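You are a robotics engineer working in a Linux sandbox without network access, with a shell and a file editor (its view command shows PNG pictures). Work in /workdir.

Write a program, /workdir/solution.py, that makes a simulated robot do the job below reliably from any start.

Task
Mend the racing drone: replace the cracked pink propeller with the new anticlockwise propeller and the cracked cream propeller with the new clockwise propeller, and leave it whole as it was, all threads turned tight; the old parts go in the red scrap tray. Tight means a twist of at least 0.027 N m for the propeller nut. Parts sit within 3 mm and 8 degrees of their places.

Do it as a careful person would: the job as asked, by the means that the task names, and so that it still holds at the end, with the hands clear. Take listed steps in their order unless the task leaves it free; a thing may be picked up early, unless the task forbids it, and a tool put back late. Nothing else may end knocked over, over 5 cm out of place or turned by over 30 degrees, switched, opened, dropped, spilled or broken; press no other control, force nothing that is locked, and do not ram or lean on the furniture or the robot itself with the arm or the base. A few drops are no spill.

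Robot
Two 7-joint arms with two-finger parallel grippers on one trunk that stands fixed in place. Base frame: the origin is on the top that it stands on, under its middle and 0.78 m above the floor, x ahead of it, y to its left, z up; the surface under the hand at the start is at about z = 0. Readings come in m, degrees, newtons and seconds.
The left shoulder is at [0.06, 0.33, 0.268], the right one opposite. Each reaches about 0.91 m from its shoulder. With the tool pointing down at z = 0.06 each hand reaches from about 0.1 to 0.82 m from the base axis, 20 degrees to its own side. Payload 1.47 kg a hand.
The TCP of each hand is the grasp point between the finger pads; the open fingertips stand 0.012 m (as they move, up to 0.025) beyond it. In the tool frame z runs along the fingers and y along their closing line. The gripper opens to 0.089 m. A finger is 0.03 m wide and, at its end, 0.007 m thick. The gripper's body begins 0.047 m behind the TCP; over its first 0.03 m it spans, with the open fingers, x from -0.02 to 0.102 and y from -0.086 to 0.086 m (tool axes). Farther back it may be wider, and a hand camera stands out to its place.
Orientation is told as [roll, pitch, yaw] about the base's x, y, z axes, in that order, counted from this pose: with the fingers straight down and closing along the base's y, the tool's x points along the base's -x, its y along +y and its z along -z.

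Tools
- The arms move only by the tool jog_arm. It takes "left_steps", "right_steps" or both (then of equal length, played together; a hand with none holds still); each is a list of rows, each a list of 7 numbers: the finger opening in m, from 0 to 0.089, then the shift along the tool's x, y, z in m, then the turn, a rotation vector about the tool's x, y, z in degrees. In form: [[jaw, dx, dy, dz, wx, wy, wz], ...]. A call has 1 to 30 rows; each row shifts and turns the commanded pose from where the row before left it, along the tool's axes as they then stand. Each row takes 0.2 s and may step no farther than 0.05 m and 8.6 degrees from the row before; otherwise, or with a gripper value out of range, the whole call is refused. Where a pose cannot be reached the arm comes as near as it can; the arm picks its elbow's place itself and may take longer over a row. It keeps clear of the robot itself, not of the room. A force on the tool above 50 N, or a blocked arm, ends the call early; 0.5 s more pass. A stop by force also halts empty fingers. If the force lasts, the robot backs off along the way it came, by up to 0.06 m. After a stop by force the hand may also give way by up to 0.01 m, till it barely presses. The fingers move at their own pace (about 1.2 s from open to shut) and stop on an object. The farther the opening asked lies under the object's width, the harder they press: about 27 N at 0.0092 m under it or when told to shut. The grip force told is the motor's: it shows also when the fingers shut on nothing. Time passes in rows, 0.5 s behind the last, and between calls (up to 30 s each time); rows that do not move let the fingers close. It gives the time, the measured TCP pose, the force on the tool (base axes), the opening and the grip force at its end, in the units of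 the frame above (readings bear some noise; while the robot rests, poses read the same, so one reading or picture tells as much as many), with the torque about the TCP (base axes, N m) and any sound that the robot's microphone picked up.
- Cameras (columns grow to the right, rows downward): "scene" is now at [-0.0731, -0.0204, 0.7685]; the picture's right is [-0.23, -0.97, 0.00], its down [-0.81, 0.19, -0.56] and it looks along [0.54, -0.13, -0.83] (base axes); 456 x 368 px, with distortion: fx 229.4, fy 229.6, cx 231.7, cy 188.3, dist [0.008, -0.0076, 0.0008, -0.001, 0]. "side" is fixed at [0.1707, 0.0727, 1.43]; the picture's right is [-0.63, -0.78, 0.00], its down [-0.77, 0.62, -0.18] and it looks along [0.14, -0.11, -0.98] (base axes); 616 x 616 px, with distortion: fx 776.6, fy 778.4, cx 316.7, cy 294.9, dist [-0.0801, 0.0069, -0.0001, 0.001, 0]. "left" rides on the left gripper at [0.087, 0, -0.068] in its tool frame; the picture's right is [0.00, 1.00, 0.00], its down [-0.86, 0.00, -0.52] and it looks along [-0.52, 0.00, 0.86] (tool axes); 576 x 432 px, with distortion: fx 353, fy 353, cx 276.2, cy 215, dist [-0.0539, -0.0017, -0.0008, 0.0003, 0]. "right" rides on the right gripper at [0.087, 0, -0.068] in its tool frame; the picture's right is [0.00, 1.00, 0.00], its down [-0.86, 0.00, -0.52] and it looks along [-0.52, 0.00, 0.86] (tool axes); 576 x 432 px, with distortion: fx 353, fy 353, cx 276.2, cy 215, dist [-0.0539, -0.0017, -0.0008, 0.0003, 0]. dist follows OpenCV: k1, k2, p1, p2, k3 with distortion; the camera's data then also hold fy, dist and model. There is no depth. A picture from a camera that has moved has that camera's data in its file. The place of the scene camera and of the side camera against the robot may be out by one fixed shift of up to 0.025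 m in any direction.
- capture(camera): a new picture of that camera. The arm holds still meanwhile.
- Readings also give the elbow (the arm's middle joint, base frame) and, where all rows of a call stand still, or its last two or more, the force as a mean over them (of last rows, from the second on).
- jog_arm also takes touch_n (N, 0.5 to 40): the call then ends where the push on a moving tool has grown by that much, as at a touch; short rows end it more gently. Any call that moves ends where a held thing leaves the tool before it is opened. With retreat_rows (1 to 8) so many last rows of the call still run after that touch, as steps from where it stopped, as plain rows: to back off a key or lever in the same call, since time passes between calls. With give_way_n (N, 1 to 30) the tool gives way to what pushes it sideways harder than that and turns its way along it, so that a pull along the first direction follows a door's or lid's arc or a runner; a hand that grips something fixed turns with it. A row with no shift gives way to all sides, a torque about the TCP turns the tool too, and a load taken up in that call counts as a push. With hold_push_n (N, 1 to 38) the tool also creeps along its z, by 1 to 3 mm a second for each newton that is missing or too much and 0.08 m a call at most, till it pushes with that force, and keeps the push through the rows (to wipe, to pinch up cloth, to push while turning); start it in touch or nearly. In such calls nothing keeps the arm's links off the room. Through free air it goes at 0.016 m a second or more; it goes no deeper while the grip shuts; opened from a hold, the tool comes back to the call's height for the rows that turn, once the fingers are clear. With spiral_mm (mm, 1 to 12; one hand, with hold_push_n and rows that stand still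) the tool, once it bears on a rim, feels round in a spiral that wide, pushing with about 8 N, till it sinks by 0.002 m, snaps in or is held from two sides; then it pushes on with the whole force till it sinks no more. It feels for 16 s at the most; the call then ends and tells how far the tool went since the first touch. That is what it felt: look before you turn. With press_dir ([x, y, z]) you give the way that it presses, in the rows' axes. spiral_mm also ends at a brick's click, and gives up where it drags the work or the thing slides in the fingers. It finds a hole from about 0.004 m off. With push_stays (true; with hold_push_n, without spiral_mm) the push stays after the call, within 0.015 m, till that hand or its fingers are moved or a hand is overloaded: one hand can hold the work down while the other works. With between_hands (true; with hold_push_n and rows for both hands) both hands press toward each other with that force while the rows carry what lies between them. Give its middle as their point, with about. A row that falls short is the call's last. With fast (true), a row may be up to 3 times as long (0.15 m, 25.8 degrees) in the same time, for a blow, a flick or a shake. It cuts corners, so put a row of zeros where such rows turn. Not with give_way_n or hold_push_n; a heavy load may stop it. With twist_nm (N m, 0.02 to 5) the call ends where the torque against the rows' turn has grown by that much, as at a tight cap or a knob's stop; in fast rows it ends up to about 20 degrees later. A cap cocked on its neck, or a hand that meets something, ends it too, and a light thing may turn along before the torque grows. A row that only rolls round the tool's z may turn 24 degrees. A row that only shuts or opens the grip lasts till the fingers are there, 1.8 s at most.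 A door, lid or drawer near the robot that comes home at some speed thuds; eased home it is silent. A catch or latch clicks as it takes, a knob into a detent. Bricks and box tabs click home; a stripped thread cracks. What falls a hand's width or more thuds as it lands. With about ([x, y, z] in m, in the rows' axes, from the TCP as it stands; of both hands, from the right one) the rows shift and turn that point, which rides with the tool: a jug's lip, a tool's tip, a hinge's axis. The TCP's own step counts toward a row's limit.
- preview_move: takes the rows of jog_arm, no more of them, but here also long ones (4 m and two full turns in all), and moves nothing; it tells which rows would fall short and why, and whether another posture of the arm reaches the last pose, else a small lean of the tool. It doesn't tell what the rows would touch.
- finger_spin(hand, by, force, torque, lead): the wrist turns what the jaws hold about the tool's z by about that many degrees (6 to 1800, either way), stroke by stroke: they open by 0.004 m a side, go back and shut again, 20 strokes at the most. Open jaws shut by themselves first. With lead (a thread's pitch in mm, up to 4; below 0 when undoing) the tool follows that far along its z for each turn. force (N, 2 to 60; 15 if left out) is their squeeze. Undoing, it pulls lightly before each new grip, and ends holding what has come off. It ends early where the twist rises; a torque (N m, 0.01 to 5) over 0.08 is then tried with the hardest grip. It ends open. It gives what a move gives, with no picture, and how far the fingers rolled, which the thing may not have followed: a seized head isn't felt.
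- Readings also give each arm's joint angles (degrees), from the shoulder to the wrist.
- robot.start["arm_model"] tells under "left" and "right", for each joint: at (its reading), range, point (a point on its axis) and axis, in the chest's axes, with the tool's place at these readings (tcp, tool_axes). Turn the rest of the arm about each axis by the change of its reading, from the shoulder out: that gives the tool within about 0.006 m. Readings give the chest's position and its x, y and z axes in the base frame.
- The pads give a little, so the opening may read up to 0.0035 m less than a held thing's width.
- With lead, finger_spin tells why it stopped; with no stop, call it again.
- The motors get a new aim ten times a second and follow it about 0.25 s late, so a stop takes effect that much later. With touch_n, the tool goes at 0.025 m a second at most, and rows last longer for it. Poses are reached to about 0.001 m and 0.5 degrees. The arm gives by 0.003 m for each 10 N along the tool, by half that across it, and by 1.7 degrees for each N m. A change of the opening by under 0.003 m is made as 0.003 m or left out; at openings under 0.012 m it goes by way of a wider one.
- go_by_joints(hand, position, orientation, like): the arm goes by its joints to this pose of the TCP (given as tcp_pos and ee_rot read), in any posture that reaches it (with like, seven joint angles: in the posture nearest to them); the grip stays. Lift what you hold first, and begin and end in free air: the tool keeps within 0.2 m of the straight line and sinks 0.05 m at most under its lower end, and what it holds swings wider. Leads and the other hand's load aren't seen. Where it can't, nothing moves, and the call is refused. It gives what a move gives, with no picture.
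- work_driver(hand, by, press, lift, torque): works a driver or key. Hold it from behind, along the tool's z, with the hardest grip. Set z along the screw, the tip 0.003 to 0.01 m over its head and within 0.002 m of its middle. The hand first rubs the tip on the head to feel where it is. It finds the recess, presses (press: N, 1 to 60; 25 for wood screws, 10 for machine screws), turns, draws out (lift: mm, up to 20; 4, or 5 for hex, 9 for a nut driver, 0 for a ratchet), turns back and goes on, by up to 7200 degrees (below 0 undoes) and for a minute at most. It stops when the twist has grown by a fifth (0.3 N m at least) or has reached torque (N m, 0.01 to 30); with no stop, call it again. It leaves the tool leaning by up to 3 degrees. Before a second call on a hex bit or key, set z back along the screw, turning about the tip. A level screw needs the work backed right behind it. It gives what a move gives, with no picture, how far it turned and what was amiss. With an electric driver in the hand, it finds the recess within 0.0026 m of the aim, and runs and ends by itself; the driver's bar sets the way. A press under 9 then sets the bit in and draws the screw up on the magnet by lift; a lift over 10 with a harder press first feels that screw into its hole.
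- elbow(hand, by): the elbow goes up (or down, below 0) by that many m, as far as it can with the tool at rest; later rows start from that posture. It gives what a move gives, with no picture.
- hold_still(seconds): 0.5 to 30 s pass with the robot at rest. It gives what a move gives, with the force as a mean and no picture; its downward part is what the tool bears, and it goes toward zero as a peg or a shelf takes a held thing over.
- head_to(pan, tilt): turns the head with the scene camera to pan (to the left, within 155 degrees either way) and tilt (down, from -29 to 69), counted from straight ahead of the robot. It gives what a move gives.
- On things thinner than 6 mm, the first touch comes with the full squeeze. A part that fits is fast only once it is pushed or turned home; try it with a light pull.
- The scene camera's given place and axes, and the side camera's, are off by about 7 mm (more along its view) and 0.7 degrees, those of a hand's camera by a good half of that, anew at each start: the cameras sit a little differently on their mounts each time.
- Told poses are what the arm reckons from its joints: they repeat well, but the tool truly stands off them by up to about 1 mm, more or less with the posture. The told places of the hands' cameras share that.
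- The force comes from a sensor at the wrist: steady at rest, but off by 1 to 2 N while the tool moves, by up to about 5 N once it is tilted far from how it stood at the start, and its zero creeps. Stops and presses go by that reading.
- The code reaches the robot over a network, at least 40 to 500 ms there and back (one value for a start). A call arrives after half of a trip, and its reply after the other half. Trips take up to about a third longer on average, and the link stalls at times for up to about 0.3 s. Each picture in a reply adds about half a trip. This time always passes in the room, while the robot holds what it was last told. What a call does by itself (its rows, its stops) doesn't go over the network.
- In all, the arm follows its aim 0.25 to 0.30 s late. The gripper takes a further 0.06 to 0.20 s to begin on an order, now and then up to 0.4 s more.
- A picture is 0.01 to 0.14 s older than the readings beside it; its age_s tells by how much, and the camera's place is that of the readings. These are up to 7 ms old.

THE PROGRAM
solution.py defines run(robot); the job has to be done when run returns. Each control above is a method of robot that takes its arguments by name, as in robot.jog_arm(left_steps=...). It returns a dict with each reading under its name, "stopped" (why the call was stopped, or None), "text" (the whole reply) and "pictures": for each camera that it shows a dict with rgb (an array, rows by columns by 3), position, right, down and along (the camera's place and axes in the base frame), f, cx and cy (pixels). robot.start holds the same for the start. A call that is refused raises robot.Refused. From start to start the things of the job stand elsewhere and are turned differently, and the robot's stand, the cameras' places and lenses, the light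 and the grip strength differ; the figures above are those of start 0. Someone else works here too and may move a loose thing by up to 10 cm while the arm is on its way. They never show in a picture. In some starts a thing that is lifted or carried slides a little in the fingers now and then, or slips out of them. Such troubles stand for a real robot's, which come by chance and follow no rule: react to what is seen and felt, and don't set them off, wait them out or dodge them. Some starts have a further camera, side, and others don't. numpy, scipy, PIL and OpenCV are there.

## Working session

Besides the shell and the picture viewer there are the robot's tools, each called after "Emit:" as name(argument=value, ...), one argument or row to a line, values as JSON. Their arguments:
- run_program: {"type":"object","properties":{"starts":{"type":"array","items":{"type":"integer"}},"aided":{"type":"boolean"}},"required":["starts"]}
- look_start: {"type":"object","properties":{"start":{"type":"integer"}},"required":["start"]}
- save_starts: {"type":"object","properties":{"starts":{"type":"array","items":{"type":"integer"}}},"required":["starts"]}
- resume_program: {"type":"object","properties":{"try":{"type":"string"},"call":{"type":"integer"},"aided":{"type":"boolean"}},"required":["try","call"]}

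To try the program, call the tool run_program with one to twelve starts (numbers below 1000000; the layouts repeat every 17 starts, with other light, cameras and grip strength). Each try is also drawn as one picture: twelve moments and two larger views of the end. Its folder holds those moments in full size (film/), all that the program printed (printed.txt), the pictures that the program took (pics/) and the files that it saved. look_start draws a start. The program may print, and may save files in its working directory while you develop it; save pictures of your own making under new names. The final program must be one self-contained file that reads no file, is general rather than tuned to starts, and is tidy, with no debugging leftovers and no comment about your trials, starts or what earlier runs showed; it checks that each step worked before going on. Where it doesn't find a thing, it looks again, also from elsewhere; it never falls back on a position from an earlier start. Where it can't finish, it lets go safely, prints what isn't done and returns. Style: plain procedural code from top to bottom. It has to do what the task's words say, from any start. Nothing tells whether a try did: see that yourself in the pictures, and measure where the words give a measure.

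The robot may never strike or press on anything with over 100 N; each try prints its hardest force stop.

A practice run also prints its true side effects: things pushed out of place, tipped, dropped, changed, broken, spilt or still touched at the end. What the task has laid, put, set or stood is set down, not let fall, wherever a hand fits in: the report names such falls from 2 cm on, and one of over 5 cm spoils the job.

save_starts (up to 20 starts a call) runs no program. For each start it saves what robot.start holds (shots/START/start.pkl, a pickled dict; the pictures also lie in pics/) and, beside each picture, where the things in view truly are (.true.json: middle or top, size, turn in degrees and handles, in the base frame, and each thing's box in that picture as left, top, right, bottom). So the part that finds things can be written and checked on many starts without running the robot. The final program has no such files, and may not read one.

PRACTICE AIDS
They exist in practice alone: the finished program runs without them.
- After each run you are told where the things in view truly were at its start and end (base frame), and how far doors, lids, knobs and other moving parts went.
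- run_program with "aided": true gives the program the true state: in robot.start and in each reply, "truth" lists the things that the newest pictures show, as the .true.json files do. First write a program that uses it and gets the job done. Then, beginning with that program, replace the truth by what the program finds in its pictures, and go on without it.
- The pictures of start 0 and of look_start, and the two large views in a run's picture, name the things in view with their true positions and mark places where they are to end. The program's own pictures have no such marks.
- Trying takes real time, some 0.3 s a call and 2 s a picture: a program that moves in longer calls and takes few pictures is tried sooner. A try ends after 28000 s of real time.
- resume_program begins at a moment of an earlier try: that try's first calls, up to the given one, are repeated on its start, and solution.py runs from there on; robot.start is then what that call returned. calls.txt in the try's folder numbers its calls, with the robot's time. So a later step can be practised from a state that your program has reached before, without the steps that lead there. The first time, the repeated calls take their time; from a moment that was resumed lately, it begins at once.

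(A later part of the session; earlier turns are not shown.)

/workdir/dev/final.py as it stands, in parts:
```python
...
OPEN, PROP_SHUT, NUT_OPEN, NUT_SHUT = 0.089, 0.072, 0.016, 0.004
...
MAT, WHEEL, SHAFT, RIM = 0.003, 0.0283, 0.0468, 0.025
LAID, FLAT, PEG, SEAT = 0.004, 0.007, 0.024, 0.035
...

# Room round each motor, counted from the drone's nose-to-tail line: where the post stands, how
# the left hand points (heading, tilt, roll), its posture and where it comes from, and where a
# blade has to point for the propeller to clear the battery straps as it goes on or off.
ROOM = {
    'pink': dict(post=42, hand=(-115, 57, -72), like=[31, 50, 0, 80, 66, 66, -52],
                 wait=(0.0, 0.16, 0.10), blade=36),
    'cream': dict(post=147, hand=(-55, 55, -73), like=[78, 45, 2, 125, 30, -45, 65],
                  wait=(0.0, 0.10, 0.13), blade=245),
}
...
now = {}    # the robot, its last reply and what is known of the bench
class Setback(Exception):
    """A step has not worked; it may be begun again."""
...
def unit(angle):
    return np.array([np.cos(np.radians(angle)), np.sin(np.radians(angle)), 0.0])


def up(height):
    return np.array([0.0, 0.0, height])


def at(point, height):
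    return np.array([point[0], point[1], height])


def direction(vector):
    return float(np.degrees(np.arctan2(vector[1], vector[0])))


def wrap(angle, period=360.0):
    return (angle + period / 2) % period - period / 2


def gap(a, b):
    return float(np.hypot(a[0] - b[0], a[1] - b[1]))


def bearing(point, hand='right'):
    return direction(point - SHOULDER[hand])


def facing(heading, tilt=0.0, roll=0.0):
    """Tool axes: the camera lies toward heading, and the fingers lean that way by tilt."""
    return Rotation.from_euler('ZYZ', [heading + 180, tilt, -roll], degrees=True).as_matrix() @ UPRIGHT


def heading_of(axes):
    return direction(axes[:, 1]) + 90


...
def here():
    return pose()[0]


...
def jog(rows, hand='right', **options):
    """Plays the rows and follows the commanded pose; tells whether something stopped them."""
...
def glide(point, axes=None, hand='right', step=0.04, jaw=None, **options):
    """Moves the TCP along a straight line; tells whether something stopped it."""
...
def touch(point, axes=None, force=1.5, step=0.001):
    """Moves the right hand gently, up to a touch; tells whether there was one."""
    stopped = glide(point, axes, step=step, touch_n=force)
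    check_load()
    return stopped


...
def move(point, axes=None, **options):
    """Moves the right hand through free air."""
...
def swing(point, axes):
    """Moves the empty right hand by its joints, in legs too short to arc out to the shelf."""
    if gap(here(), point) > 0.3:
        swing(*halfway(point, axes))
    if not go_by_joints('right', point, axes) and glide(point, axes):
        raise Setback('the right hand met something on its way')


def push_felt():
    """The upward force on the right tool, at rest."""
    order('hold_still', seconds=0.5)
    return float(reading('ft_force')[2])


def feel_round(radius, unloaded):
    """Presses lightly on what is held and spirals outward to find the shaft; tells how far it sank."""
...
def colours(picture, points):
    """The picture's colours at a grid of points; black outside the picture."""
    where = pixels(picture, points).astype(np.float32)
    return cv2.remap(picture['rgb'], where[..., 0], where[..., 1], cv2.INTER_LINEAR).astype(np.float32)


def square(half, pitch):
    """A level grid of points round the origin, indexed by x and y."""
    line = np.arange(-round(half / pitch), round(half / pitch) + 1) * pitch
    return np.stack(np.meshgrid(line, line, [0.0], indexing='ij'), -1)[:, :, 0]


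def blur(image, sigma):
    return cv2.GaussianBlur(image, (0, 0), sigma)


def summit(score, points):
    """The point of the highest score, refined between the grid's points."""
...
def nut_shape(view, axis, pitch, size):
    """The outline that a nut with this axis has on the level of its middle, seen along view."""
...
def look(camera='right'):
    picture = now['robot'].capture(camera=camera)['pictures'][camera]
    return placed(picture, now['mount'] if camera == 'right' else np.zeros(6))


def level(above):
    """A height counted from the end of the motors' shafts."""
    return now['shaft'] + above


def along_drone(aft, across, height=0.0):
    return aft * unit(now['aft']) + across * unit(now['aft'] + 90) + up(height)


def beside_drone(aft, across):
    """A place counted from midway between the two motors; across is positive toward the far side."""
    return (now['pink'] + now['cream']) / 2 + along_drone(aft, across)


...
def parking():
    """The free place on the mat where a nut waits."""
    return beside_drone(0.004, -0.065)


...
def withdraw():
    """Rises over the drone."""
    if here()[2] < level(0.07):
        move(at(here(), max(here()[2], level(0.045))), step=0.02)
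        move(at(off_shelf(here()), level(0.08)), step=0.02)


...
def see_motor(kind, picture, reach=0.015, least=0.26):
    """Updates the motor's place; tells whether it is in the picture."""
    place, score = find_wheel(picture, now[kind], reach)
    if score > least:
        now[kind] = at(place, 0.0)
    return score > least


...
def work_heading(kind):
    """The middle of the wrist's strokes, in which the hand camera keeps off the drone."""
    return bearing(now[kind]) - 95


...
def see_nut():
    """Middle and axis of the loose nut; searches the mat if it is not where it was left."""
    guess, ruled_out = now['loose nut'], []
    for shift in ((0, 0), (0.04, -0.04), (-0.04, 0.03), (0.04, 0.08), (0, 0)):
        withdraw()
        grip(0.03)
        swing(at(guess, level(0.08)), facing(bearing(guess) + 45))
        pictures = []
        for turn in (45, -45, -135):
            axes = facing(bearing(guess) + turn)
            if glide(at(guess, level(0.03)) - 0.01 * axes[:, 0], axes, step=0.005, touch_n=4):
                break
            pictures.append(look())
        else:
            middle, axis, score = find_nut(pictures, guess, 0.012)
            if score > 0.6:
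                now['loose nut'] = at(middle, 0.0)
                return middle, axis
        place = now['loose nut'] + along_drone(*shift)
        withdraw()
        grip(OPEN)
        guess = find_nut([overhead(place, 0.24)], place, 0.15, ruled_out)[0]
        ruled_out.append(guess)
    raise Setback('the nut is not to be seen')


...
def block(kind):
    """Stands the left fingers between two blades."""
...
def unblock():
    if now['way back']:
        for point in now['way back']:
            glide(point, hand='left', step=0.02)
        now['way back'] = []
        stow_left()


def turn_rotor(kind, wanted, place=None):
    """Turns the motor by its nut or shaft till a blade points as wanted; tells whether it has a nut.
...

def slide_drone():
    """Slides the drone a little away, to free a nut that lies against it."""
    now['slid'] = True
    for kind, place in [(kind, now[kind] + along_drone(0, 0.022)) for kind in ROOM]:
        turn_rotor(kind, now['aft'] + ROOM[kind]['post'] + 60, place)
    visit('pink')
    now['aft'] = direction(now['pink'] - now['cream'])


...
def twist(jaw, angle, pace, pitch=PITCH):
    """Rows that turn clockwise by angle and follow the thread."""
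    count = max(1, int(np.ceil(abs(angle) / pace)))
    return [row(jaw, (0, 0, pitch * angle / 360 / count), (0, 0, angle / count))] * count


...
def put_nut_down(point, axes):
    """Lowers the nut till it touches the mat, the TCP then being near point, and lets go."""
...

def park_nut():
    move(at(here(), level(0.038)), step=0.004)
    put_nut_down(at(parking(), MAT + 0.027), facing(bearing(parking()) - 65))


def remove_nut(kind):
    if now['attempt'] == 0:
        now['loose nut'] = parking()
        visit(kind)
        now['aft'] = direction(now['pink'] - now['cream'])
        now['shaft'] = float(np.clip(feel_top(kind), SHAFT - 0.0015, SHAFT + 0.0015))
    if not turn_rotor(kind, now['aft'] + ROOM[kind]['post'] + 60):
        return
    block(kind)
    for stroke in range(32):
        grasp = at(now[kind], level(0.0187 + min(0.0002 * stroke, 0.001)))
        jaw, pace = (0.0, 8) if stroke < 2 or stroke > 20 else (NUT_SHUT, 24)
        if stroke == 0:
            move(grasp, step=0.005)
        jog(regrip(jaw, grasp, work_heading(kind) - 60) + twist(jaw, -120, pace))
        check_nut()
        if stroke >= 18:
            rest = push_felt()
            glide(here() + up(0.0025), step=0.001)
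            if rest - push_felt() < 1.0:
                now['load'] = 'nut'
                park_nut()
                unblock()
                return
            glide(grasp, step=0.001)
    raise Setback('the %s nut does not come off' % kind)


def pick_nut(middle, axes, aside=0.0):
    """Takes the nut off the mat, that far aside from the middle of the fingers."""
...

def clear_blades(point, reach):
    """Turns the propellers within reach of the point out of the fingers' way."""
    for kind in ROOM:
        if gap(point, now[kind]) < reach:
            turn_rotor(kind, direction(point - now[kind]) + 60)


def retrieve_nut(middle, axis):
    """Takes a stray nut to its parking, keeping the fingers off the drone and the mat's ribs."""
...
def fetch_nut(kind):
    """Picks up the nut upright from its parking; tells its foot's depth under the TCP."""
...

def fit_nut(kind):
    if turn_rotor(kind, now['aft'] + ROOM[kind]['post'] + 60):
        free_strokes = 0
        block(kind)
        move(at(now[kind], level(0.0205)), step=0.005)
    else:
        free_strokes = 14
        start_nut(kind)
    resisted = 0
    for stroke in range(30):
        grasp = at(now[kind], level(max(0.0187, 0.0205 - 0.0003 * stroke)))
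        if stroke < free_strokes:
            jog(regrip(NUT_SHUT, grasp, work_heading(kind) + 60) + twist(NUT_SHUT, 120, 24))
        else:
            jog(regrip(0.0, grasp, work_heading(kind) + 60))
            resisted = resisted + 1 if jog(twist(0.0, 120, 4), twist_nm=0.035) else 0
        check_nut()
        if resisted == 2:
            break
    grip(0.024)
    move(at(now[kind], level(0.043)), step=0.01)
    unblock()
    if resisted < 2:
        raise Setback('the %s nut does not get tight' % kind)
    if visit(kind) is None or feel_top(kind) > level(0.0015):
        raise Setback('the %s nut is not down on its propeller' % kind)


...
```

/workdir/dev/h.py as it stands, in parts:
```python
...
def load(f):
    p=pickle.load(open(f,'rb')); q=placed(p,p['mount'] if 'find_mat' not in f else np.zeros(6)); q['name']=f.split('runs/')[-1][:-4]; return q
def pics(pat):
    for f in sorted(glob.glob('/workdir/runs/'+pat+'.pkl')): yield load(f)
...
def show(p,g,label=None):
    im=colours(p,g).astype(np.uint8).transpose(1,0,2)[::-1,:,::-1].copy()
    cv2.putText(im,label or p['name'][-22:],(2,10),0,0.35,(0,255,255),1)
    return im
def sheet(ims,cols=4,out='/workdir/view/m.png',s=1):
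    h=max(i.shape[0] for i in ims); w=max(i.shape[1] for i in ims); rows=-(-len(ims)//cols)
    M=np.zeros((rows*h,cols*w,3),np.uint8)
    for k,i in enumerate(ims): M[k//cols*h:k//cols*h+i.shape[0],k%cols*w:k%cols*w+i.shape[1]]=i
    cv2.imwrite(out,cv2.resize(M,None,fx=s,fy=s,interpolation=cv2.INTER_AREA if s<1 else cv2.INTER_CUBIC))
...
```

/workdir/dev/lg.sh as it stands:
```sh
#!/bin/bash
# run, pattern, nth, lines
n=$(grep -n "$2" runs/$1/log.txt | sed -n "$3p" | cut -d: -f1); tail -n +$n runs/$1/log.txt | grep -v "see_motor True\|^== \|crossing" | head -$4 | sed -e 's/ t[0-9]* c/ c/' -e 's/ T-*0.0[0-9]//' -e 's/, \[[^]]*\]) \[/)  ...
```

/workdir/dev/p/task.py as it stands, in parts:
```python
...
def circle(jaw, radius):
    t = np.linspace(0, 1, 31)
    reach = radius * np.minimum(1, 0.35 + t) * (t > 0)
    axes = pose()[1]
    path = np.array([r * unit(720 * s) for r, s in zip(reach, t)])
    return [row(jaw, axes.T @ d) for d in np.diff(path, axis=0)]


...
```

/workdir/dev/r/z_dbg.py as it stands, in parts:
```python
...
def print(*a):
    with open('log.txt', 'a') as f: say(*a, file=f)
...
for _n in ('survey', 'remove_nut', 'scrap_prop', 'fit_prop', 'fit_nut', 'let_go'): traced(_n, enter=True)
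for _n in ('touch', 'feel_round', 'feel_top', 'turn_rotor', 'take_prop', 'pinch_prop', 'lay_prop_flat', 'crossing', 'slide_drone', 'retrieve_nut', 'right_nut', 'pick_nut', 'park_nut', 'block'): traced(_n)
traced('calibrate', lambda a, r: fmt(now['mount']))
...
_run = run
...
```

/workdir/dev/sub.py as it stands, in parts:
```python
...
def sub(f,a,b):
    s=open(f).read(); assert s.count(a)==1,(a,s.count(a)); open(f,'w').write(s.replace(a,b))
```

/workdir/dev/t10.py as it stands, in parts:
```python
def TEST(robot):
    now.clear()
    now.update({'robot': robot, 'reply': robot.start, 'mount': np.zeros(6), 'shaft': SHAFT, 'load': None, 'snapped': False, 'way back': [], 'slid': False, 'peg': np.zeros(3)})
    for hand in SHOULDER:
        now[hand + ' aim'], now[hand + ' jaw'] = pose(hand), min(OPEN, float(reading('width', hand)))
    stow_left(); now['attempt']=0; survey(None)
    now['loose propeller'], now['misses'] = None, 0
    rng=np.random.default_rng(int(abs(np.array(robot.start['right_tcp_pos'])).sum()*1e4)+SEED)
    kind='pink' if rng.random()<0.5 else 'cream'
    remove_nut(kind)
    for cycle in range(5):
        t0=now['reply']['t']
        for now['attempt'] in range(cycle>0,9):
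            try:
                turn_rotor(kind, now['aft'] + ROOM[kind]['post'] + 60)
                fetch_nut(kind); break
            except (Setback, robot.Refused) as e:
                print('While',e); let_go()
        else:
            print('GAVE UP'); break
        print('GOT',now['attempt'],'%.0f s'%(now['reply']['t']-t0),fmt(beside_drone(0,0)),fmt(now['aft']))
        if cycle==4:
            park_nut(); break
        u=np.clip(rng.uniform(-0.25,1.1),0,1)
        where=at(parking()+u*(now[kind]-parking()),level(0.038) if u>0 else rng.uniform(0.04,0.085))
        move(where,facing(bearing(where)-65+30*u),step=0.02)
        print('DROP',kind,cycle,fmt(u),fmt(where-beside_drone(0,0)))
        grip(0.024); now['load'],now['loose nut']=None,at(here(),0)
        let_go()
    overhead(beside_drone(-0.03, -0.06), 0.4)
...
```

```bash
cd /workdir; for d in runs/053_*; do echo "== $d"; grep -h "^DROP\|^While\|^GOT\|^GAVE\|Error\|slide_drone" $d/log.txt | uniq -c | sed 's/^ *1 //' | cut -c1-90; done
```

```text
== runs/053_start206
GOT 0 46 s [0.4043, -0.2301, 0.0] 4.405
DROP cream 0 1 [-0.0646, -0.0043, 0.0848]
GOT 1 298 s [0.4085, -0.2317, 0.0] 4.405
DROP cream 1 0 [0.009, -0.0645, 0.0668]
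GOT 1 45 s [0.4085, -0.2317, 0.0] 4.405
DROP cream 2 0.9136 [-0.0601, -0.0076, 0.0848]
      2 While the nut is not to be seen
   slide_drone  t927 c505 [0.4734, -0.2062, 0.0895] h-79 w0.0299 F[-0.8, 0.2, 0.1] T0.01
      6 While the nut is not to be seen
GAVE UP
== runs/053_start207
GOT 0 50 s [0.3587, -0.286, 0.0] 1.099
DROP pink 0 0 [0.0052, -0.0649, 0.0531]
GOT 1 51 s [0.3591, -0.2858, 0.0] 1.099
DROP pink 1 0.7164 [0.0509, -0.0174, 0.085]
      2 While the nut is not to be seen
   slide_drone  t678 c331 [0.4244, -0.2567, 0.0903] h-54 w0.0303 F[-0.2, 0.1, -0.2] T-0.02
      2 While the nut is not to be seen
While there is no nut between the fingers
GOT 6 1266 s [0.365, -0.2602, 0.0] 3.393
DROP pink 2 1 [0.0669, 0.0053, 0.085]
      8 While the fingers do not get down to the loose nut
GAVE UP
== runs/053_start208
GOT 0 48 s [0.3552, -0.2378, 0.0] 1.398
DROP pink 0 0.05988 [0.0093, -0.0609, 0.0846]
GOT 1 298 s [0.3536, -0.2389, 0.0] 1.398
DROP pink 1 0.7076 [0.0488, -0.0181, 0.0846]
      2 While the nut is not to be seen
   slide_drone  t894 c469 [0.4224, -0.2151, 0.0898] h-77 w0.0304 F[-0.4, -0.7, -0.3] T-0.0
GOT 3 499 s [0.3532, -0.2197, 0.0] 4.284
DROP pink 2 0.4555 [0.0352, -0.033, 0.0846]
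GOT 1 135 s [0.3531, -0.2196, 0.0] 4.284
DROP pink 3 0.4365 [0.034, -0.0343, 0.0846]
GOT 1 279 s [0.3514, -0.221, 0.0] 4.284
== runs/053_start209
GOT 0 41 s [0.4013, -0.2346, 0.0] 3.694
DROP cream 0 0.5034 [-0.0284, -0.0345, 0.0848]
GOT 1 117 s [0.4007, -0.2346, 0.0] 3.694
DROP cream 1 0.2432 [-0.0097, -0.0501, 0.0848]
While the fingers do not get down to the loose nut
GOT 2 77 s [0.4, -0.2348, 0.0] 3.694
DROP cream 2 0.4964 [-0.0286, -0.035, 0.0848]
GOT 1 110 s [0.3992, -0.2351, 0.0] 3.694
DROP cream 3 0.9204 [-0.0607, -0.01, 0.0848]
      2 While the nut is not to be seen
   slide_drone  t851 c516 [0.4662, -0.2363, 0.0903] h-82 w0.0301 F[0.4, 0.2, -0.4] T0.01
      6 While the nut is not to be seen
GAVE UP
== runs/053_start210
GOT 0 48 s [0.4081, -0.3335, 0.0] 3.411
DROP cream 0 0 [0.0079, -0.0646, 0.0613]
GOT 1 46 s [0.4089, -0.3338, 0.0] 3.411
DROP cream 1 0.9969 [-0.0649, -0.0046, 0.0844]
      2 While the nut is not to be seen
   slide_drone  t654 c333 [0.4757, -0.3055, 0.0893] h-92 w0.0300 F[0.7, -0.2, 0.6] T-0.02
      6 While the nut is not to be seen
GAVE UP
== runs/053_start212
GOT 0 40 s [0.3577, -0.1822, 0.0] 2.885
DROP cream 0 0.9928 [-0.0678, -0.003, 0.0849]
GOT 1 125 s [0.3579, -0.1821, 0.0] 2.885
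DROP cream 1 0.6146 [-0.039, -0.0265, 0.0849]
      2 While the nut is not to be seen
   slide_drone  t656 c391 [0.4252, -0.1573, 0.0898] h-70 w0.0300 F[-0.2, -0.1, -0.4] T0.01
While the fingers do not get down to the loose nut
GOT 4 428 s [0.3591, -0.164, 0.0] 6.332
DROP cream 2 0 [0.0111, -0.0642, 0.0785]
GOT 1 40 s [0.3591, -0.164, 0.0] 6.332
DROP cream 3 0 [0.0111, -0.0642, 0.0778]
GOT 1 40 s [0.3592, -0.1641, 0.0] 6.332
== runs/053_start213
GOT 0 42 s [0.4036, -0.285, 0.0] 1.374
DROP pink 0 0.1618 [0.0154, -0.0541, 0.0848]
GOT 1 273 s [0.3971, -0.2848, 0.0] 1.374
DROP pink 1 0.9232 [0.062, -0.0055, 0.0848]
GOT 1 251 s [0.3925, -0.2846, 0.0] 1.374
DROP pink 2 0.4303 [0.0317, -0.0378, 0.0848]
GOT 1 295 s [0.3871, -0.2849, 0.0] 1.374
DROP pink 3 0 [0.0056, -0.0649, 0.0491]
GOT 1 164 s [0.3837, -0.2842, 0.0] 1.374
== runs/053_start220
GOT 0 40 s [0.3565, -0.3836, 0.0] 2.951
DROP cream 0 1 [-0.0662, -0.003, 0.0848]
      5 While the fingers do not get down to the loose nut
GOT 6 324 s [0.3607, -0.386, 0.0] 2.951
DROP cream 1 0.6137 [-0.0365, -0.0268, 0.0848]
GOT 1 128 s [0.361, -0.386, 0.0] 2.951
DROP cream 2 0.3 [-0.014, -0.0462, 0.0848]
GOT 1 108 s [0.3615, -0.3863, 0.0] 2.951
DROP cream 3 0.005906 [0.0069, -0.0643, 0.0848]
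GOT 1 40 s [0.3619, -0.3865, 0.0] 2.951
```

```bash
cd /workdir; python - <<'E'
exec(open('/workdir/dev/h.py').read())
ims=[]
for run,nut in (('206',(0.372,-0.217)),('207',(0.469,-0.202)),('209',(0.258,-0.284)),('210',(0.421,-0.286))):
    ps=[p for p in pics('053_start%s/*_see_nut'%run)]
    high=[p for p in ps if p['eye'][2]>0.22]
    for p in (high[-1],high[-3]) if run!='207' else (ps[-1],high[-1]):
        g=at(nut,0.007)+square(0.075,0.0005)
        im=show(p,g); cv2.circle(im,(150,150),22,(0,255,255),1); ims.append(im)
sheet(ims,4)
E
dev/lg.sh 053_start207 "^DROP" 3 14 150; dev/lg.sh 053_start220 "^DROP" 1 14 150
```

```text
DROP pink 2 1 [0.0669, 0.0053, 0.085]
   touch False c808 [0.4316, -0.2547, 0.0652] h-82 w0.0244 F[0.0, -2.5, -2.7]
   turn_rotor False c813 [0.4315, -0.2551, 0.0897] h-84 w0.0300 F[0.0, -2.4, -2.7]
   find_nut ([0.4442, -0.2664, 0.007], [0.0, 0.0, -1.0], 0.1739) #176 []
   find_nut ([0.4703, -0.2042, 0.007], [0.0, 1.0, 0.0], 0.7091) #177 ['propeller nut [0.468, -0.202, 0.007] y6.0 t0']
   find_nut ([0.4698, -0.2026, 0.007], [-0.766, 0.6428, 0.0], 0.7468) #180 ['propeller nut [0.468, -0.202, 0.007] y6.0 t0']
   touch False c843 [0.4314, -0.2543, 0.0664] h-88 w0.0237 F[0.5, -2.5, -2.5]
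   turn_rotor False c848 [0.4326, -0.2546, 0.0899] h-83 w0.0300 F[0.5, -2.3, -2.8]
   touch False c853 [0.4703, -0.2106, 0.0346] h-87 w0.0200 F[0.4, -2.4, -2.6]
   touch True c854 [0.4706, -0.2108, 0.0336] h-87 w0.0200 F[0.2, -2.4, -2.2]
While the fingers do not get down to the loose nut
   touch False c863 [0.4322, -0.2548, 0.0664] h-80 w0.0241 F[0.4, -2.6, -2.8]
   turn_rotor False c868 [0.4322, -0.255, 0.0902] h-84 w0.0300 F[0.4, -2.5, -2.7]
   find_nut ([0.4701, -0.2028, 0.007], [-0.766, 0.6428, 0.0], 0.7516) #187 ['propeller nut [0.468, -0.202, 0.007] y6.0 t0']
DROP cream 0 1 [-0.0662, -0.003, 0.0848]
   touch False c114 [0.2898, -0.3864, 0.0651] h-108 w0.0244 F[0.0, -0.1, 0.5]
   turn_rotor False c119 [0.2908, -0.387, 0.0901] h-109 w0.0300 F[0.0, -0.1, 0.1]
   find_nut ([0.2794, -0.3838, 0.007], [0.0, 0.0, 1.0], 0.1599) #23 []
   find_nut ([0.3502, -0.3834, 0.007], [-1.0, 0.0, 0.0], 0.7231) #24 ['propeller nut [0.352, -0.383, 0.007] y60.0 t0']
   find_nut ([0.3524, -0.3834, 0.007], [0.0, 0.0, 1.0], 0.898) #27 ['propeller nut [0.352, -0.383, 0.007] y60.0 t0']
   touch False c149 [0.424, -0.3833, 0.0662] h-101 w0.0236 F[0.3, -0.3, 0.6]
   turn_rotor True c154 [0.4244, -0.3832, 0.0894] h-104 w0.0304 F[0.0, -0.2, 0.3]
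   touch False c161 [0.2909, -0.3873, 0.0653] h-96 w0.0240 F[0.4, -0.2, 0.6]
   turn_rotor False c166 [0.2909, -0.3872, 0.0895] h-109 w0.0300 F[0.2, -0.2, 0.3]
   touch False c171 [0.3527, -0.3914, 0.0345] h-87 w0.0200 F[0.3, -0.3, 0.6]
   touch False c172 [0.3527, -0.3912, 0.0283] h-87 w0.0200 F[0.4, -0.4, 0.4]
   pick_nut 0.0282 c174 [0.3525, -0.391, 0.085] h-87 w0.0092 F[0.2, -0.3, 0.3]
   touch True c178 [0.3654, -0.4501, 0.0283] h-86 w0.0092 F[0.2, -0.3, 0.8]
```

View /workdir/view/m.png

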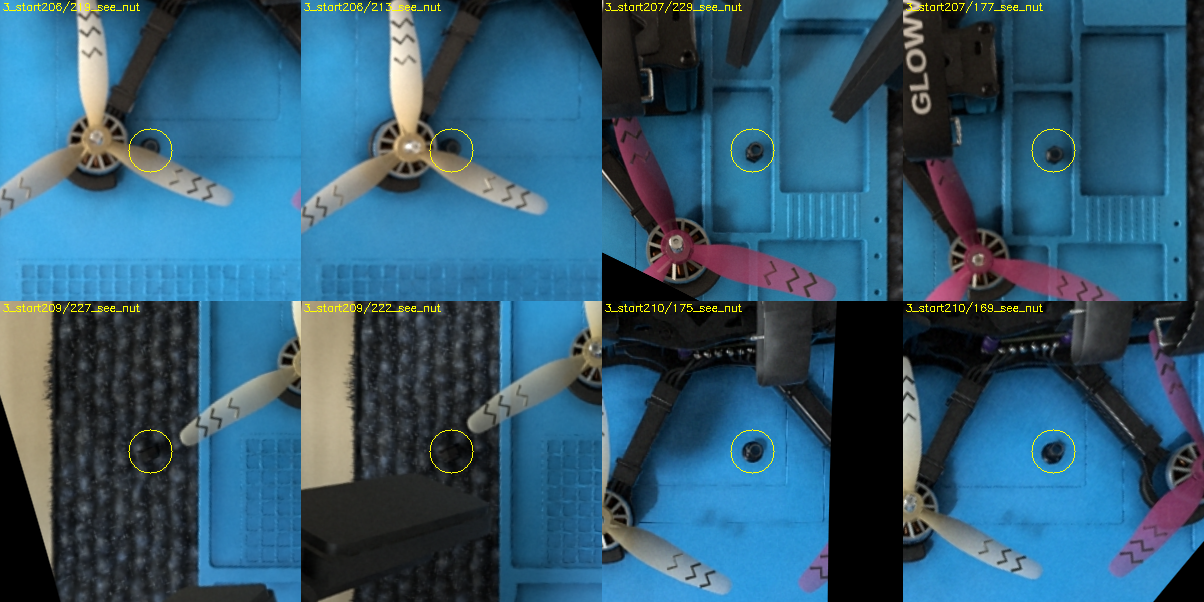

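```bash
cd /workdir; dev/lg.sh 053_start220 "^DROP" 1 60 150 | tail -46 | grep -v "touch False\|turn_rotor"; echo; dev/lg.sh 053_start210 "slide_drone" 1 12 150; echo;  dev/lg.sh 053_start209 "^DROP" 2 12 150;  dev/lg.sh 053_start212 "slide_drone" 1 12 150
```

```text
   park_nut  c180 [0.3655, -0.4494, 0.0766] h-86 w0.0244 F[0.4, -0.5, 0.4]
   retrieve_nut  c180 [0.3655, -0.4494, 0.0766] h-86 w0.0244 F[0.4, -0.5, 0.4]
   find_nut ([0.3655, -0.4421, 0.007], [0.0, 0.0, 1.0], 0.8894) #36 ['propeller nut [0.365, -0.442, 0.007] y58.0 t0']
   touch True c204 [0.3658, -0.4422, 0.0626] h-85 w0.0200 F[0.5, -0.3, 1.5]
While the fingers do not get down to the loose nut
   find_nut ([0.3657, -0.4422, 0.007], [0.0, 0.0, 1.0], 0.8345) #41 ['propeller nut [0.365, -0.442, 0.007] y58.0 t0']
   touch True c230 [0.3659, -0.4423, 0.0625] h-85 w0.0200 F[0.2, -0.5, 0.8]
While the fingers do not get down to the loose nut
   find_nut ([0.3655, -0.4422, 0.007], [0.0, 0.0, 1.0], 0.8282) #46 ['propeller nut [0.365, -0.442, 0.007] y58.0 t0']
   touch True c256 [0.3655, -0.4424, 0.0475] h-85 w0.0196 F[-0.8, -1.6, 0.5]
While the fingers do not get down to the loose nut
   find_nut ([0.3655, -0.4421, 0.007], [0.0, 0.0, 1.0], 0.8406) #51 ['propeller nut [0.365, -0.442, 0.007] y58.0 t0']
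   touch True c282 [0.3653, -0.442, 0.0404] h-85 w0.0196 F[-0.6, -1.3, 0.5]
While the fingers do not get down to the loose nut
   find_nut ([0.3657, -0.4421, 0.007], [0.0, 0.0, 1.0], 0.8783) #56 ['propeller nut [0.365, -0.442, 0.007] y58.0 t0']
   touch True c309 [0.3654, -0.4418, 0.0338] h-85 w0.0200 F[0.2, -0.5, 0.2]
While the fingers do not get down to the loose nut
   find_nut ([0.3657, -0.442, 0.007], [0.0, 0.0, 1.0], 0.8836) #61 ['propeller nut [0.365, -0.442, 0.007] y58.0 t0']
   pick_nut 0.0283 c338 [0.3656, -0.4419, 0.0849] h-85 w0.0088 F[0.0, -0.4, 0.3]
GOT 6 324 s [0.3607, -0.386, 0.0] 2.951
DROP cream 1 0.6137 [-0.0365, -0.0268, 0.0848]
   find_nut ([0.3364, -0.425, 0.007], [0.0, 0.0, -1.0], 0.1376) #66 []
   find_nut ([0.3123, -0.4591, 0.007], [-0.0, -1.0, 0.0], 0.8144) #67 ['propeller nut [0.312, -0.46, 0.007] y37.0 t0']
   find_nut ([0.3129, -0.4597, 0.007], [0.0, 0.0, 1.0], 0.8956) #70 ['propeller nut [0.312, -0.46, 0.007] y37.0 t0']
   pick_nut 0.0286 c397 [0.3122, -0.4493, 0.0852] h-87 w0.0080 F[-0.2, -0.6, 0.4]

   slide_drone  c333 [0.4757, -0.3055, 0.0893] h-92 w0.0300 F[0.7, -0.2, 0.6]
   find_nut ([0.3556, -0.3352, 0.007], [0.0, 0.0, 1.0], 0.2234) #74 []
   find_nut ([0.4204, -0.2867, 0.007], [-0.0, -1.0, 0.0], 0.7477) #75 ['propeller nut [0.421, -0.286, 0.007] y126.0 t0']
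   find_nut ([0.398, -0.3466, 0.007], [0.0, 0.0, 1.0], 0.2642) #77 []
   find_nut ([0.4081, -0.3374, 0.007], [0.0, 0.0, -1.0], 0.1286) #80 []
   find_nut ([0.4175, -0.2685, 0.007], [0.0, 1.0, 0.0], 4.768e-07) #81 ['propeller nut [0.421, -0.286, 0.007] y126.0 t0']
   find_nut ([0.3425, -0.2632, 0.007], [0.0, 0.0, -1.0], 0.3362) #83 []
   find_nut ([0.4539, -0.3462, 0.007], [0.0, 0.0, -1.0], 0.09105) #85 []
While the nut is not to be seen
   touch False c398 [0.3475, -0.3214, 0.0648] h-97 w0.0244 F[0.3, -0.2, 0.4]
   turn_rotor False c403 [0.348, -0.3207, 0.0897] h-93 w0.0300 F[0.4, -0.3, 0.1]
   find_nut ([0.3557, -0.3348, 0.007], [0.0, 0.0, 1.0], 0.2159) #90 []

DROP cream 1 0.2432 [-0.0097, -0.0501, 0.0848]
   touch False c191 [0.3359, -0.2396, 0.0663] h-74 w0.0245 F[0.2, -0.1, -0.1]
   turn_rotor False c196 [0.3359, -0.2391, 0.0903] h-77 w0.0301 F[0.3, 0.0, -0.2]
   find_nut ([0.3906, -0.2852, 0.007], [0.0, 0.0, 1.0], 0.8648) #37 ['propeller nut [0.391, -0.284, 0.007] y55.0 t0']
   touch True c208 [0.3906, -0.2851, 0.0623] h-57 w0.0199 F[0.0, 0.3, -0.4]
While the fingers do not get down to the loose nut
   touch False c217 [0.3343, -0.239, 0.0654] h-75 w0.0241 F[0.1, 0.0, -0.2]
   turn_rotor False c222 [0.3346, -0.2393, 0.0896] h-77 w0.0301 F[0.1, 0.2, -0.4]
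   find_nut ([0.3904, -0.2852, 0.007], [0.0, 0.0, 1.0], 0.8578) #42 ['propeller nut [0.391, -0.284, 0.007] y56.0 t0']
   touch False c234 [0.3902, -0.2852, 0.0344] h-57 w0.0199 F[0.0, 0.0, 0.1]
   touch False c235 [0.3903, -0.2853, 0.0287] h-57 w0.0199 F[0.3, 0.0, 0.2]
   pick_nut 0.0292 c237 [0.3902, -0.2856, 0.0847] h-57 w0.0080 F[0.1, 0.1, -0.4]
   slide_drone  c391 [0.4252, -0.1573, 0.0898] h-70 w0.0300 F[-0.2, -0.1, -0.4]
   find_nut ([0.3141, -0.2133, 0.007], [0.0, 0.0, 1.0], 0.7558) #85 ['propeller nut [0.314, -0.214, 0.007] y-85.0 t0']
   touch False c408 [0.2921, -0.1717, 0.0656] h-74 w0.0239 F[-0.3, -0.4, -0.4]
   turn_rotor False c413 [0.2924, -0.1714, 0.0897] h-61 w0.0300 F[-0.1, -0.1, -0.4]
   touch False c418 [0.3146, -0.2208, 0.0348] h-84 w0.0201 F[-0.4, -0.2, -0.5]
   touch True c419 [0.3151, -0.221, 0.0284] h-84 w0.0201 F[-0.1, 0.0, -0.1]
   pick_nut 0.0283 c421 [0.3148, -0.221, 0.0852] h-83 w0.0080 F[-0.4, -0.5, -0.7]
   touch True c425 [0.3699, -0.2282, 0.0279] h-47 w0.0080 F[-0.7, -0.3, -0.5]
   park_nut  c427 [0.3699, -0.2286, 0.0764] h-47 w0.0243 F[-0.4, 0.1, -0.8]
   retrieve_nut  c427 [0.3699, -0.2286, 0.0764] h-47 w0.0243 F[-0.4, 0.1, -0.8]
   touch False c434 [0.2927, -0.1718, 0.0664] h-48 w0.0243 F[0.0, -0.1, -0.6]
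   turn_rotor False c439 [0.2921, -0.1715, 0.0892] h-61 w0.0300 F[-0.2, -0.6, -0.9]
```

```bash
cd /workdir; cat > dev/n3.py <<'E'
exec(open('/workdir/dev/h.py').read())
ps=[p for p in pics('053_start209/*_see_nut') if p['eye'][2]>0.22 and int(p['name'].split('/')[1][:3])>95]
print(len(ps))
ims=[]
for p in ps[:12:2]:
    g=at((0.258,-0.284),0.004)+square(0.06,0.0004)
    c=colours(p,g); L=c.max(-1)
    im=show(p,g); ims.append(np.clip(im.astype(int)*3,0,255).astype(np.uint8))
    print(p['eye'],L[145:156,145:156].mean(),np.median(L[110:190,120:180]))
sheet(ims,3)
E
python dev/n3.py; python - <<'E'
import cv2,glob,numpy as np
fs=sorted(glob.glob('/workdir/runs/052_*/*_run.pkl'))
import pickle
ims=[cv2.resize(pickle.load(open(f,'rb'))['rgb'][...,::-1],None,fx=0.5,fy=0.5,interpolation=cv2.INTER_AREA) for f in fs]
M=np.vstack([np.hstack(ims[i:i+4]) for i in (0,4,8)]); cv2.imwrite('/workdir/view/m2.png',M)
E
```

```text
31
[ 0.3394 -0.2483  0.2469] 16.768595 38.0
[ 0.3787 -0.2884  0.2469] 20.809917 45.0
[ 0.3795 -0.1681  0.2463] 0.0 0.0
[ 0.3392 -0.248   0.2473] 20.033058 43.0
[ 0.3534 -0.2712  0.2393] 18.90909 33.0
[ 0.3398 -0.2483  0.247 ] 19.661158 45.0
```

View /workdir/view/m.png

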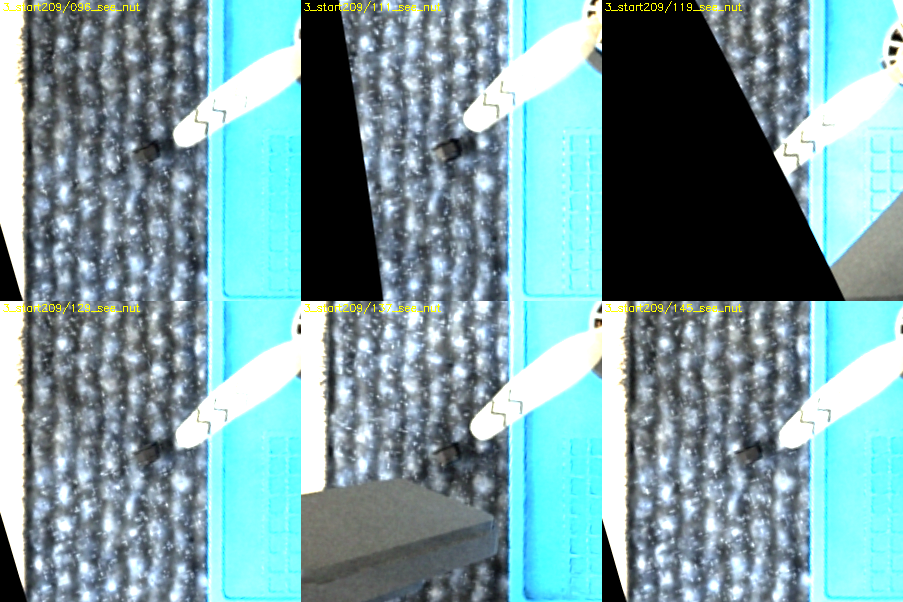

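View /workdir/view/m2.png

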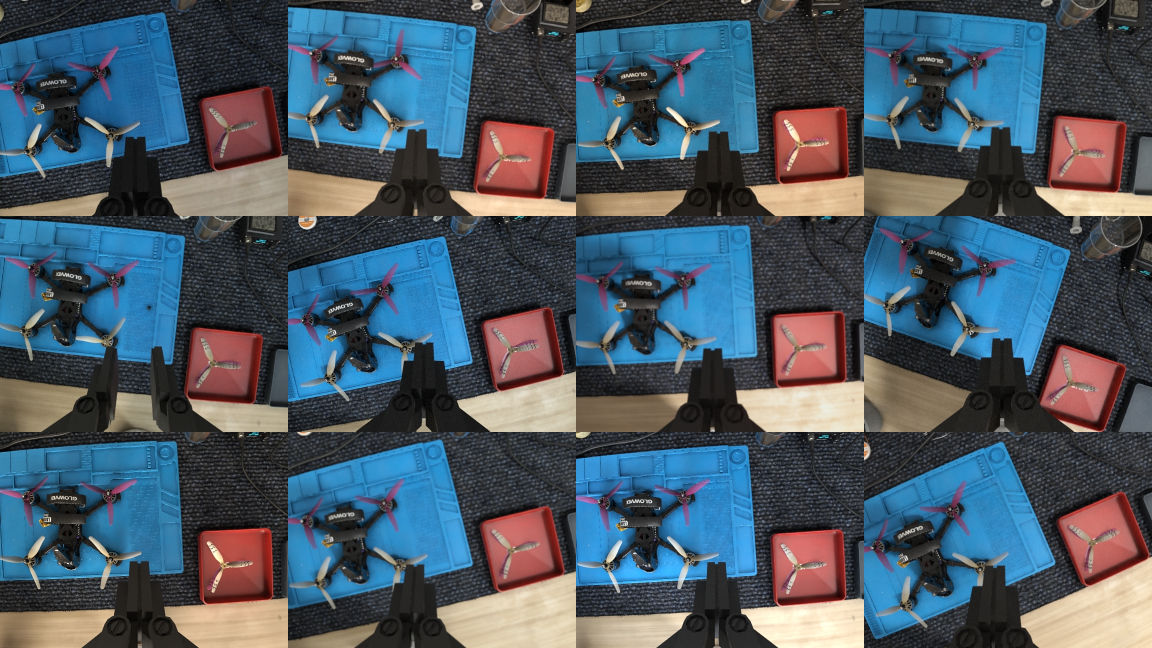

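```bash
cd /workdir; cat > dev/n4.py <<'E'
exec(open('/workdir/dev/h.py').read())
def nut_mask(picture, points, pitch):
    red, green, blue = np.moveaxis(colours(picture, points), -1, 0)
    window = round(0.012 / pitch) * 2 + 1
    ground, tinge = (cv2.medianBlur(np.uint8(np.clip(layer, 0, 255)), window) + 1.0 for layer in (blue, blue - red))
    on_mat = 2.6 - 5 * blur(blue - red, 0.7) / max(np.percentile(blue - red, 70), 20)
    off_mat = (A - blur(cv2.dilate(blue,np.ones((round(DIL/pitch)+1,)*2)), 0.0006 / pitch) / ground) / Bq
    return np.float32(np.clip(np.where(tinge > 0.35 * ground, on_mat, off_mat), 0, 1))
def find2(pictures, guess, reach):
    pitch, band, turns = (0.0003, 15, 36) if reach < 0.03 else (0.0008, 11, 4)
    size, guess = round(0.015 / pitch), at(guess, FLAT)
    points = guess + square(reach + size * pitch, pitch)
    masks=[nut_mask(p,points,pitch) for p in pictures]
    points, best = points[size:-size, size:-size], -1
    for axis in [up(1), up(-1)] + [unit(360 * k / turns) for k in range(turns)]:
        score=0
        for picture, mask in zip(pictures, masks):
            shape = nut_shape(picture['eye'] - guess, axis, pitch, size)
            kernel = (2 * shape - cv2.dilate(shape, np.ones((band, band)))) / shape.sum()
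            score = score + cv2.matchTemplate(mask, kernel, cv2.TM_CCORR) / len(pictures)
        best=np.maximum(best,score)
    out=[]
    for _ in range(3):
        q=summit(best,points); out.append((q[:2].round(3).tolist(),round(float(best.max()),2))); best[np.linalg.norm(points-q,axis=-1)<0.012]=-1
    return out,masks[0]
ps=[p for p in pics('053_start209/*_see_nut') if p['eye'][2]>0.22 and int(p['name'].split('/')[1][:3])>90]
for A,Bq,DIL in ((0.9,0.3,0.0),(1.0,0.3,0.0008),(0.95,0.3,0.0008)):
    ims=[]; print(A,Bq,DIL)
    for p in ps[:7]:
        o,m=find2([p],p['eye'],0.15); print(o); ims.append(cv2.cvtColor(np.uint8(m.T[::-1]*255),cv2.COLOR_GRAY2BGR))
sheet(ims[:3],3)
E
python dev/n4.py
```

```text
0.9 0.3 0.0
[([0.38, -0.087], 0.73), ([0.389, -0.14], 0.59), ([0.463, -0.149], 0.57)]
[([0.395, -0.129], 0.56), ([0.394, -0.143], 0.54), ([0.453, -0.296], 0.5)]
[([0.393, -0.14], 0.6), ([0.393, -0.126], 0.55), ([0.451, -0.292], 0.5)]
[([0.405, -0.152], 0.43), ([0.379, -0.396], 0.43), ([0.445, -0.286], 0.43)]
[([0.392, -0.136], 0.57), ([0.392, -0.122], 0.57), ([0.468, -0.13], 0.44)]
[([0.379, -0.083], 0.72), ([0.462, -0.145], 0.63), ([0.388, -0.137], 0.61)]
[([0.394, -0.125], 0.58), ([0.393, -0.14], 0.54), ([0.451, -0.292], 0.52)]
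1.0 0.3 0.0008
[([0.38, -0.087], 0.73), ([0.463, -0.149], 0.67), ([0.278, -0.078], 0.58)]
[([0.395, -0.128], 0.53), ([0.394, -0.143], 0.5), ([0.278, -0.339], 0.46)]
[([0.394, -0.14], 0.57), ([0.277, -0.34], 0.51), ([0.394, -0.126], 0.5)]
[([0.405, -0.151], 0.51), ([0.376, -0.414], 0.37), ([0.278, -0.341], 0.37)]
[([0.392, -0.136], 0.53), ([0.467, -0.13], 0.53), ([0.32, -0.177], 0.53)]
[([0.379, -0.083], 0.72), ([0.462, -0.145], 0.7), ([0.389, -0.136], 0.56)]
[([0.277, -0.34], 0.56), ([0.394, -0.139], 0.53), ([0.394, -0.125], 0.51)]
0.95 0.3 0.0008
[([0.38, -0.087], 0.73), ([0.463, -0.149], 0.71), ([0.39, -0.14], 0.66)]
[([0.395, -0.129], 0.61), ([0.394, -0.143], 0.56), ([0.454, -0.296], 0.5)]
[([0.394, -0.14], 0.61), ([0.394, -0.126], 0.59), ([0.277, -0.34], 0.49)]
[([0.405, -0.151], 0.51), ([0.278, -0.341], 0.4), ([0.511, -0.432], 0.39)]
[([0.467, -0.13], 0.58), ([0.392, -0.136], 0.58), ([0.393, -0.122], 0.58)]
[([0.462, -0.144], 0.75), ([0.379, -0.083], 0.72), ([0.389, -0.136], 0.65)]
[([0.394, -0.125], 0.59), ([0.394, -0.139], 0.58), ([0.277, -0.34], 0.53)]
```

View /workdir/view/m.png

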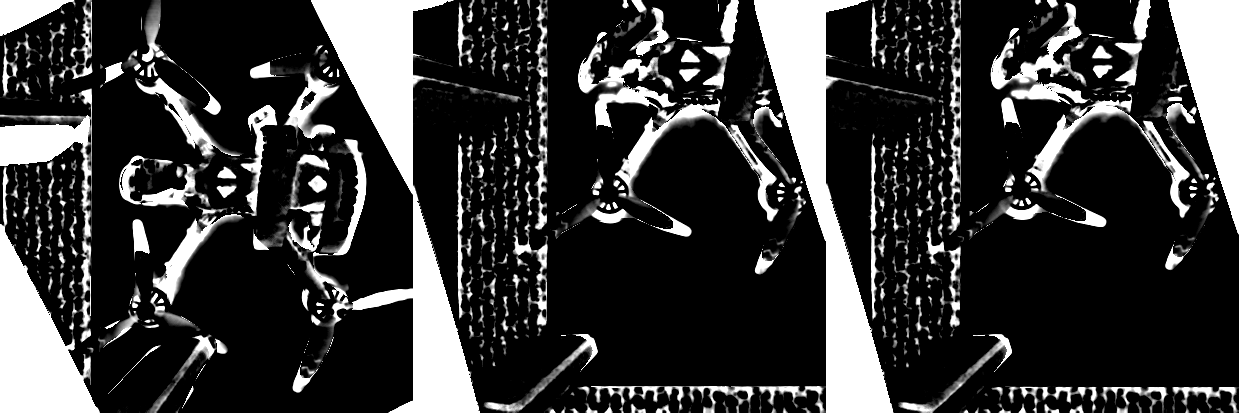

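```bash
cd /workdir; python - <<'E'
exec(open('dev/sub.py').read())
sub(A,'''# Room round each motor, counted from the drone's nose-to-tail line: where the post stands, how
# the left hand points (heading, tilt, roll), its posture and where it comes from, and where a
# blade has to point for the propeller to clear the battery straps as it goes on or off.
''','''# Room round each motor, counted from the drone's nose-to-tail line: where the post stands, how
# the left hand points (heading, tilt, roll), its posture and where it comes from; where a blade
# rests clear of the post and of the loose nut, and where one has to point for the propeller to
# clear the battery straps as it goes on or off.
''')
sub(A,"wait=(0.0, 0.16, 0.10), blade=36)","wait=(0.0, 0.16, 0.10), rest=85, blade=36)")
sub(A,"wait=(0.0, 0.10, 0.13), blade=245)","wait=(0.0, 0.10, 0.13), rest=224, blade=245)")
s=open(E).read()
s=s.replace("turn_rotor(kind, now['aft'] + ROOM[kind]['post'] + 60, place)","rest_rotor(kind, place)")
s=s.replace("turn_rotor(kind, now['aft'] + ROOM[kind]['post'] + 60)","rest_rotor(kind)")
s=s.replace('''def slide_drone():''','''def rest_rotor(kind, place=None):
    return turn_rotor(kind, now['aft'] + ROOM[kind]['rest'], place)


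def slide_drone():''')
s=s.replace('''def park_nut():
    move(at(here(), level(0.038)), step=0.004)
    put_nut_down(at(parking(), MAT + 0.027), facing(bearing(parking()) - 65))
''','''def park_nut(aside=0.0):
    axes = facing(bearing(parking()) - 65)
    move(at(here(), level(0.038)), step=0.004)
    put_nut_down(at(parking(), MAT + 0.027) + aside * axes[:, 0], axes)
''')
a=s.index('def clear_blades'); b=s.index('def fit_nut')
s=s[:a]+'''def retrieve_nut(middle, axis, turned=()):
    """Takes a stray nut to its parking, keeping the fingers off the blades and the mat's ribs."""
    near = [kind for kind in ROOM if kind in turned or gap(middle, now[kind]) < 0.09]
    for kind in near:
        turn_rotor(kind, direction(middle - now[kind]) + 60)
    motor = min((now[kind] for kind in ROOM), key=lambda place: gap(middle, place))
    heading = direction(along_drone(0, -1) + unit(direction(middle - motor)) * (gap(middle, motor) < 0.045))
    aside = 0.008
    if (middle - parking()) @ along_drone(0, -1) > 0:
        heading += np.clip(wrap(direction(axis) - heading, 180), -45, 45) * (abs(axis[2]) < 0.5)
        aside = (-0.01, 0.0, 0.01)[now['attempt'] // 2 % 3]
    withdraw()
    swing(at(middle, level(0.08)), facing(heading))
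    pick_nut(middle, facing(heading), aside)
    park_nut(aside)
    for kind in near:
        rest_rotor(kind)


def ready_nut(kind):
    """Gets the loose nut to stand upright at its parking; tells its middle."""
    now['misses'] += 1
    if now['misses'] == 3 and not now['slid']:
        slide_drone()
    if now['misses'] % 2 == 0:      # a blade may hide it
        turn_rotor(kind, now['aft'] + ROOM[kind]['rest'] + 60)
        retrieve_nut(*see_nut(), [kind])
    tipped = False
    for _ in range(8):
        middle, axis = see_nut()
        if gap(middle, parking()) > 0.016:
            retrieve_nut(middle, axis)
            continue
        free, tipping, now['misses'] = bearing(middle) - 65, bearing(parking()) + 85, 0
        if axis[2] > 0.5:
            return middle
        # Held at the fingers' corner and tipped by 60 degrees, it falls over by a quarter turn.
        top = free if axis[2] < -0.5 else direction(axis)
        if tipped and abs(wrap(top - tipping)) > 135:
            top += 180
        backward = abs(wrap(top - free)) > 97
        held = np.array([-0.0115, 0, pick_nut(middle, facing(top + 180 * backward), 0.0115) - FLAT])
        axes = facing(bearing(parking()) - 162) if backward else facing(tipping, 60)
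        move(at(parking(), level(0.038)), facing(heading_of(axes)), step=0.02)
        put_nut_down(at(parking(), FLAT + 0.001) - axes @ held, axes)
        move(at(parking(), level(0.05)), facing(heading_of(axes)))
        tipped = axis[2] < -0.5
    raise Setback('the nut does not stand upright')


def start_nut(kind):
    """Sets the nut on the shaft and gives it a first turn."""
    middle = ready_nut(kind)
    axes = facing(bearing(middle) - 65)
    move(at(middle, level(0.03)), axes)
    block(kind)
    foot = pick_nut(middle, axes) - MAT     # its depth under the TCP
    axes = facing(work_heading(kind) + 60)
    move(at(now[kind], level(0.038)), axes, step=0.02)
    if not see_motor(kind, look()):
        raise Setback('the %s motor is no longer where it was' % kind)
    unloaded = push_felt()
    for shift in (0.0, 0.0, 0.003, -0.003):
        place = now[kind] + shift * axes[:, 0]
        move(at(place, level(foot + 0.005)), axes, step=0.004)
        touch(at(place, level(foot - 0.009)), axes)
        sunk = here()[2] > level(foot - 0.0035) and feel_round(0.0018, unloaded) > 0.003
        if sunk or level(foot - 0.0075) < here()[2] < level(foot - 0.0035):
            now['load'] = None
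            jog(twist(NUT_SHUT, 120, 24))
            now[kind] = at(here(), 0.0)
            see_motor(kind, look(), 0.004, 0.18)
            return
    raise Setback('the nut does not go on the %s shaft' % kind)


'''+s[b:]
open(E,'w').write(s)
sub(D,'''        swing(at(guess, level(0.08)), facing(bearing(guess) + 45))
        pictures = []
        for turn in (45, -45, -135):
            axes = facing(bearing(guess) + turn)
            if glide(at(guess, level(0.03)) - 0.01 * axes[:, 0], axes, step=0.005, touch_n=4):
''','''        by_body = (guess - beside_drone(0, 0)) @ along_drone(0, 1) > 0.01
        turns, height = ((-50, -90, -130), 0.075) if by_body else ((45, -45, -135), 0.03)
        swing(at(guess, level(0.08)), facing(bearing(guess) + turns[0]))
        pictures = []
        for turn in turns:
            axes = facing(bearing(guess) + turn)
            if glide(at(guess, level(height)) - 0.01 * axes[:, 0], axes, step=0.005, touch_n=4):
''')
sub(Z," 'right_nut',","")
s=open('dev/t10.py').read()
s=s.replace("""                turn_rotor(kind, now['aft'] + ROOM[kind]['post'] + 60)
                fetch_nut(kind); break""","""                rest_rotor(kind)
                m=ready_nut(kind); ax=facing(bearing(m)-65); move(at(m,level(0.03)),ax); block(kind); pick_nut(m,ax); break""").replace("park_nut(); break","park_nut(); unblock(); break").replace('SEED=0','SEED=5')
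open('dev/t10.py','w').write(s)
E
grep -n "rest_rotor\|post'\]" dev/r/e_task.py; dev/build.sh dev/r/z_dbg.py dev/t10.py; python -m pyflakes dev/final.py
```

```text
18:        point = at(now[kind] + 0.056 * unit(now['aft'] + room['post']), level(-0.018)) - 0.025 * axes[:, 2]
64:def rest_rotor(kind, place=None):
72:        rest_rotor(kind, place)
134:    if not rest_rotor(kind):
186:        rest_rotor(kind)
247:    if rest_rotor(kind):
1297 dev/final.py
python3.13: No module named pyflakes
```

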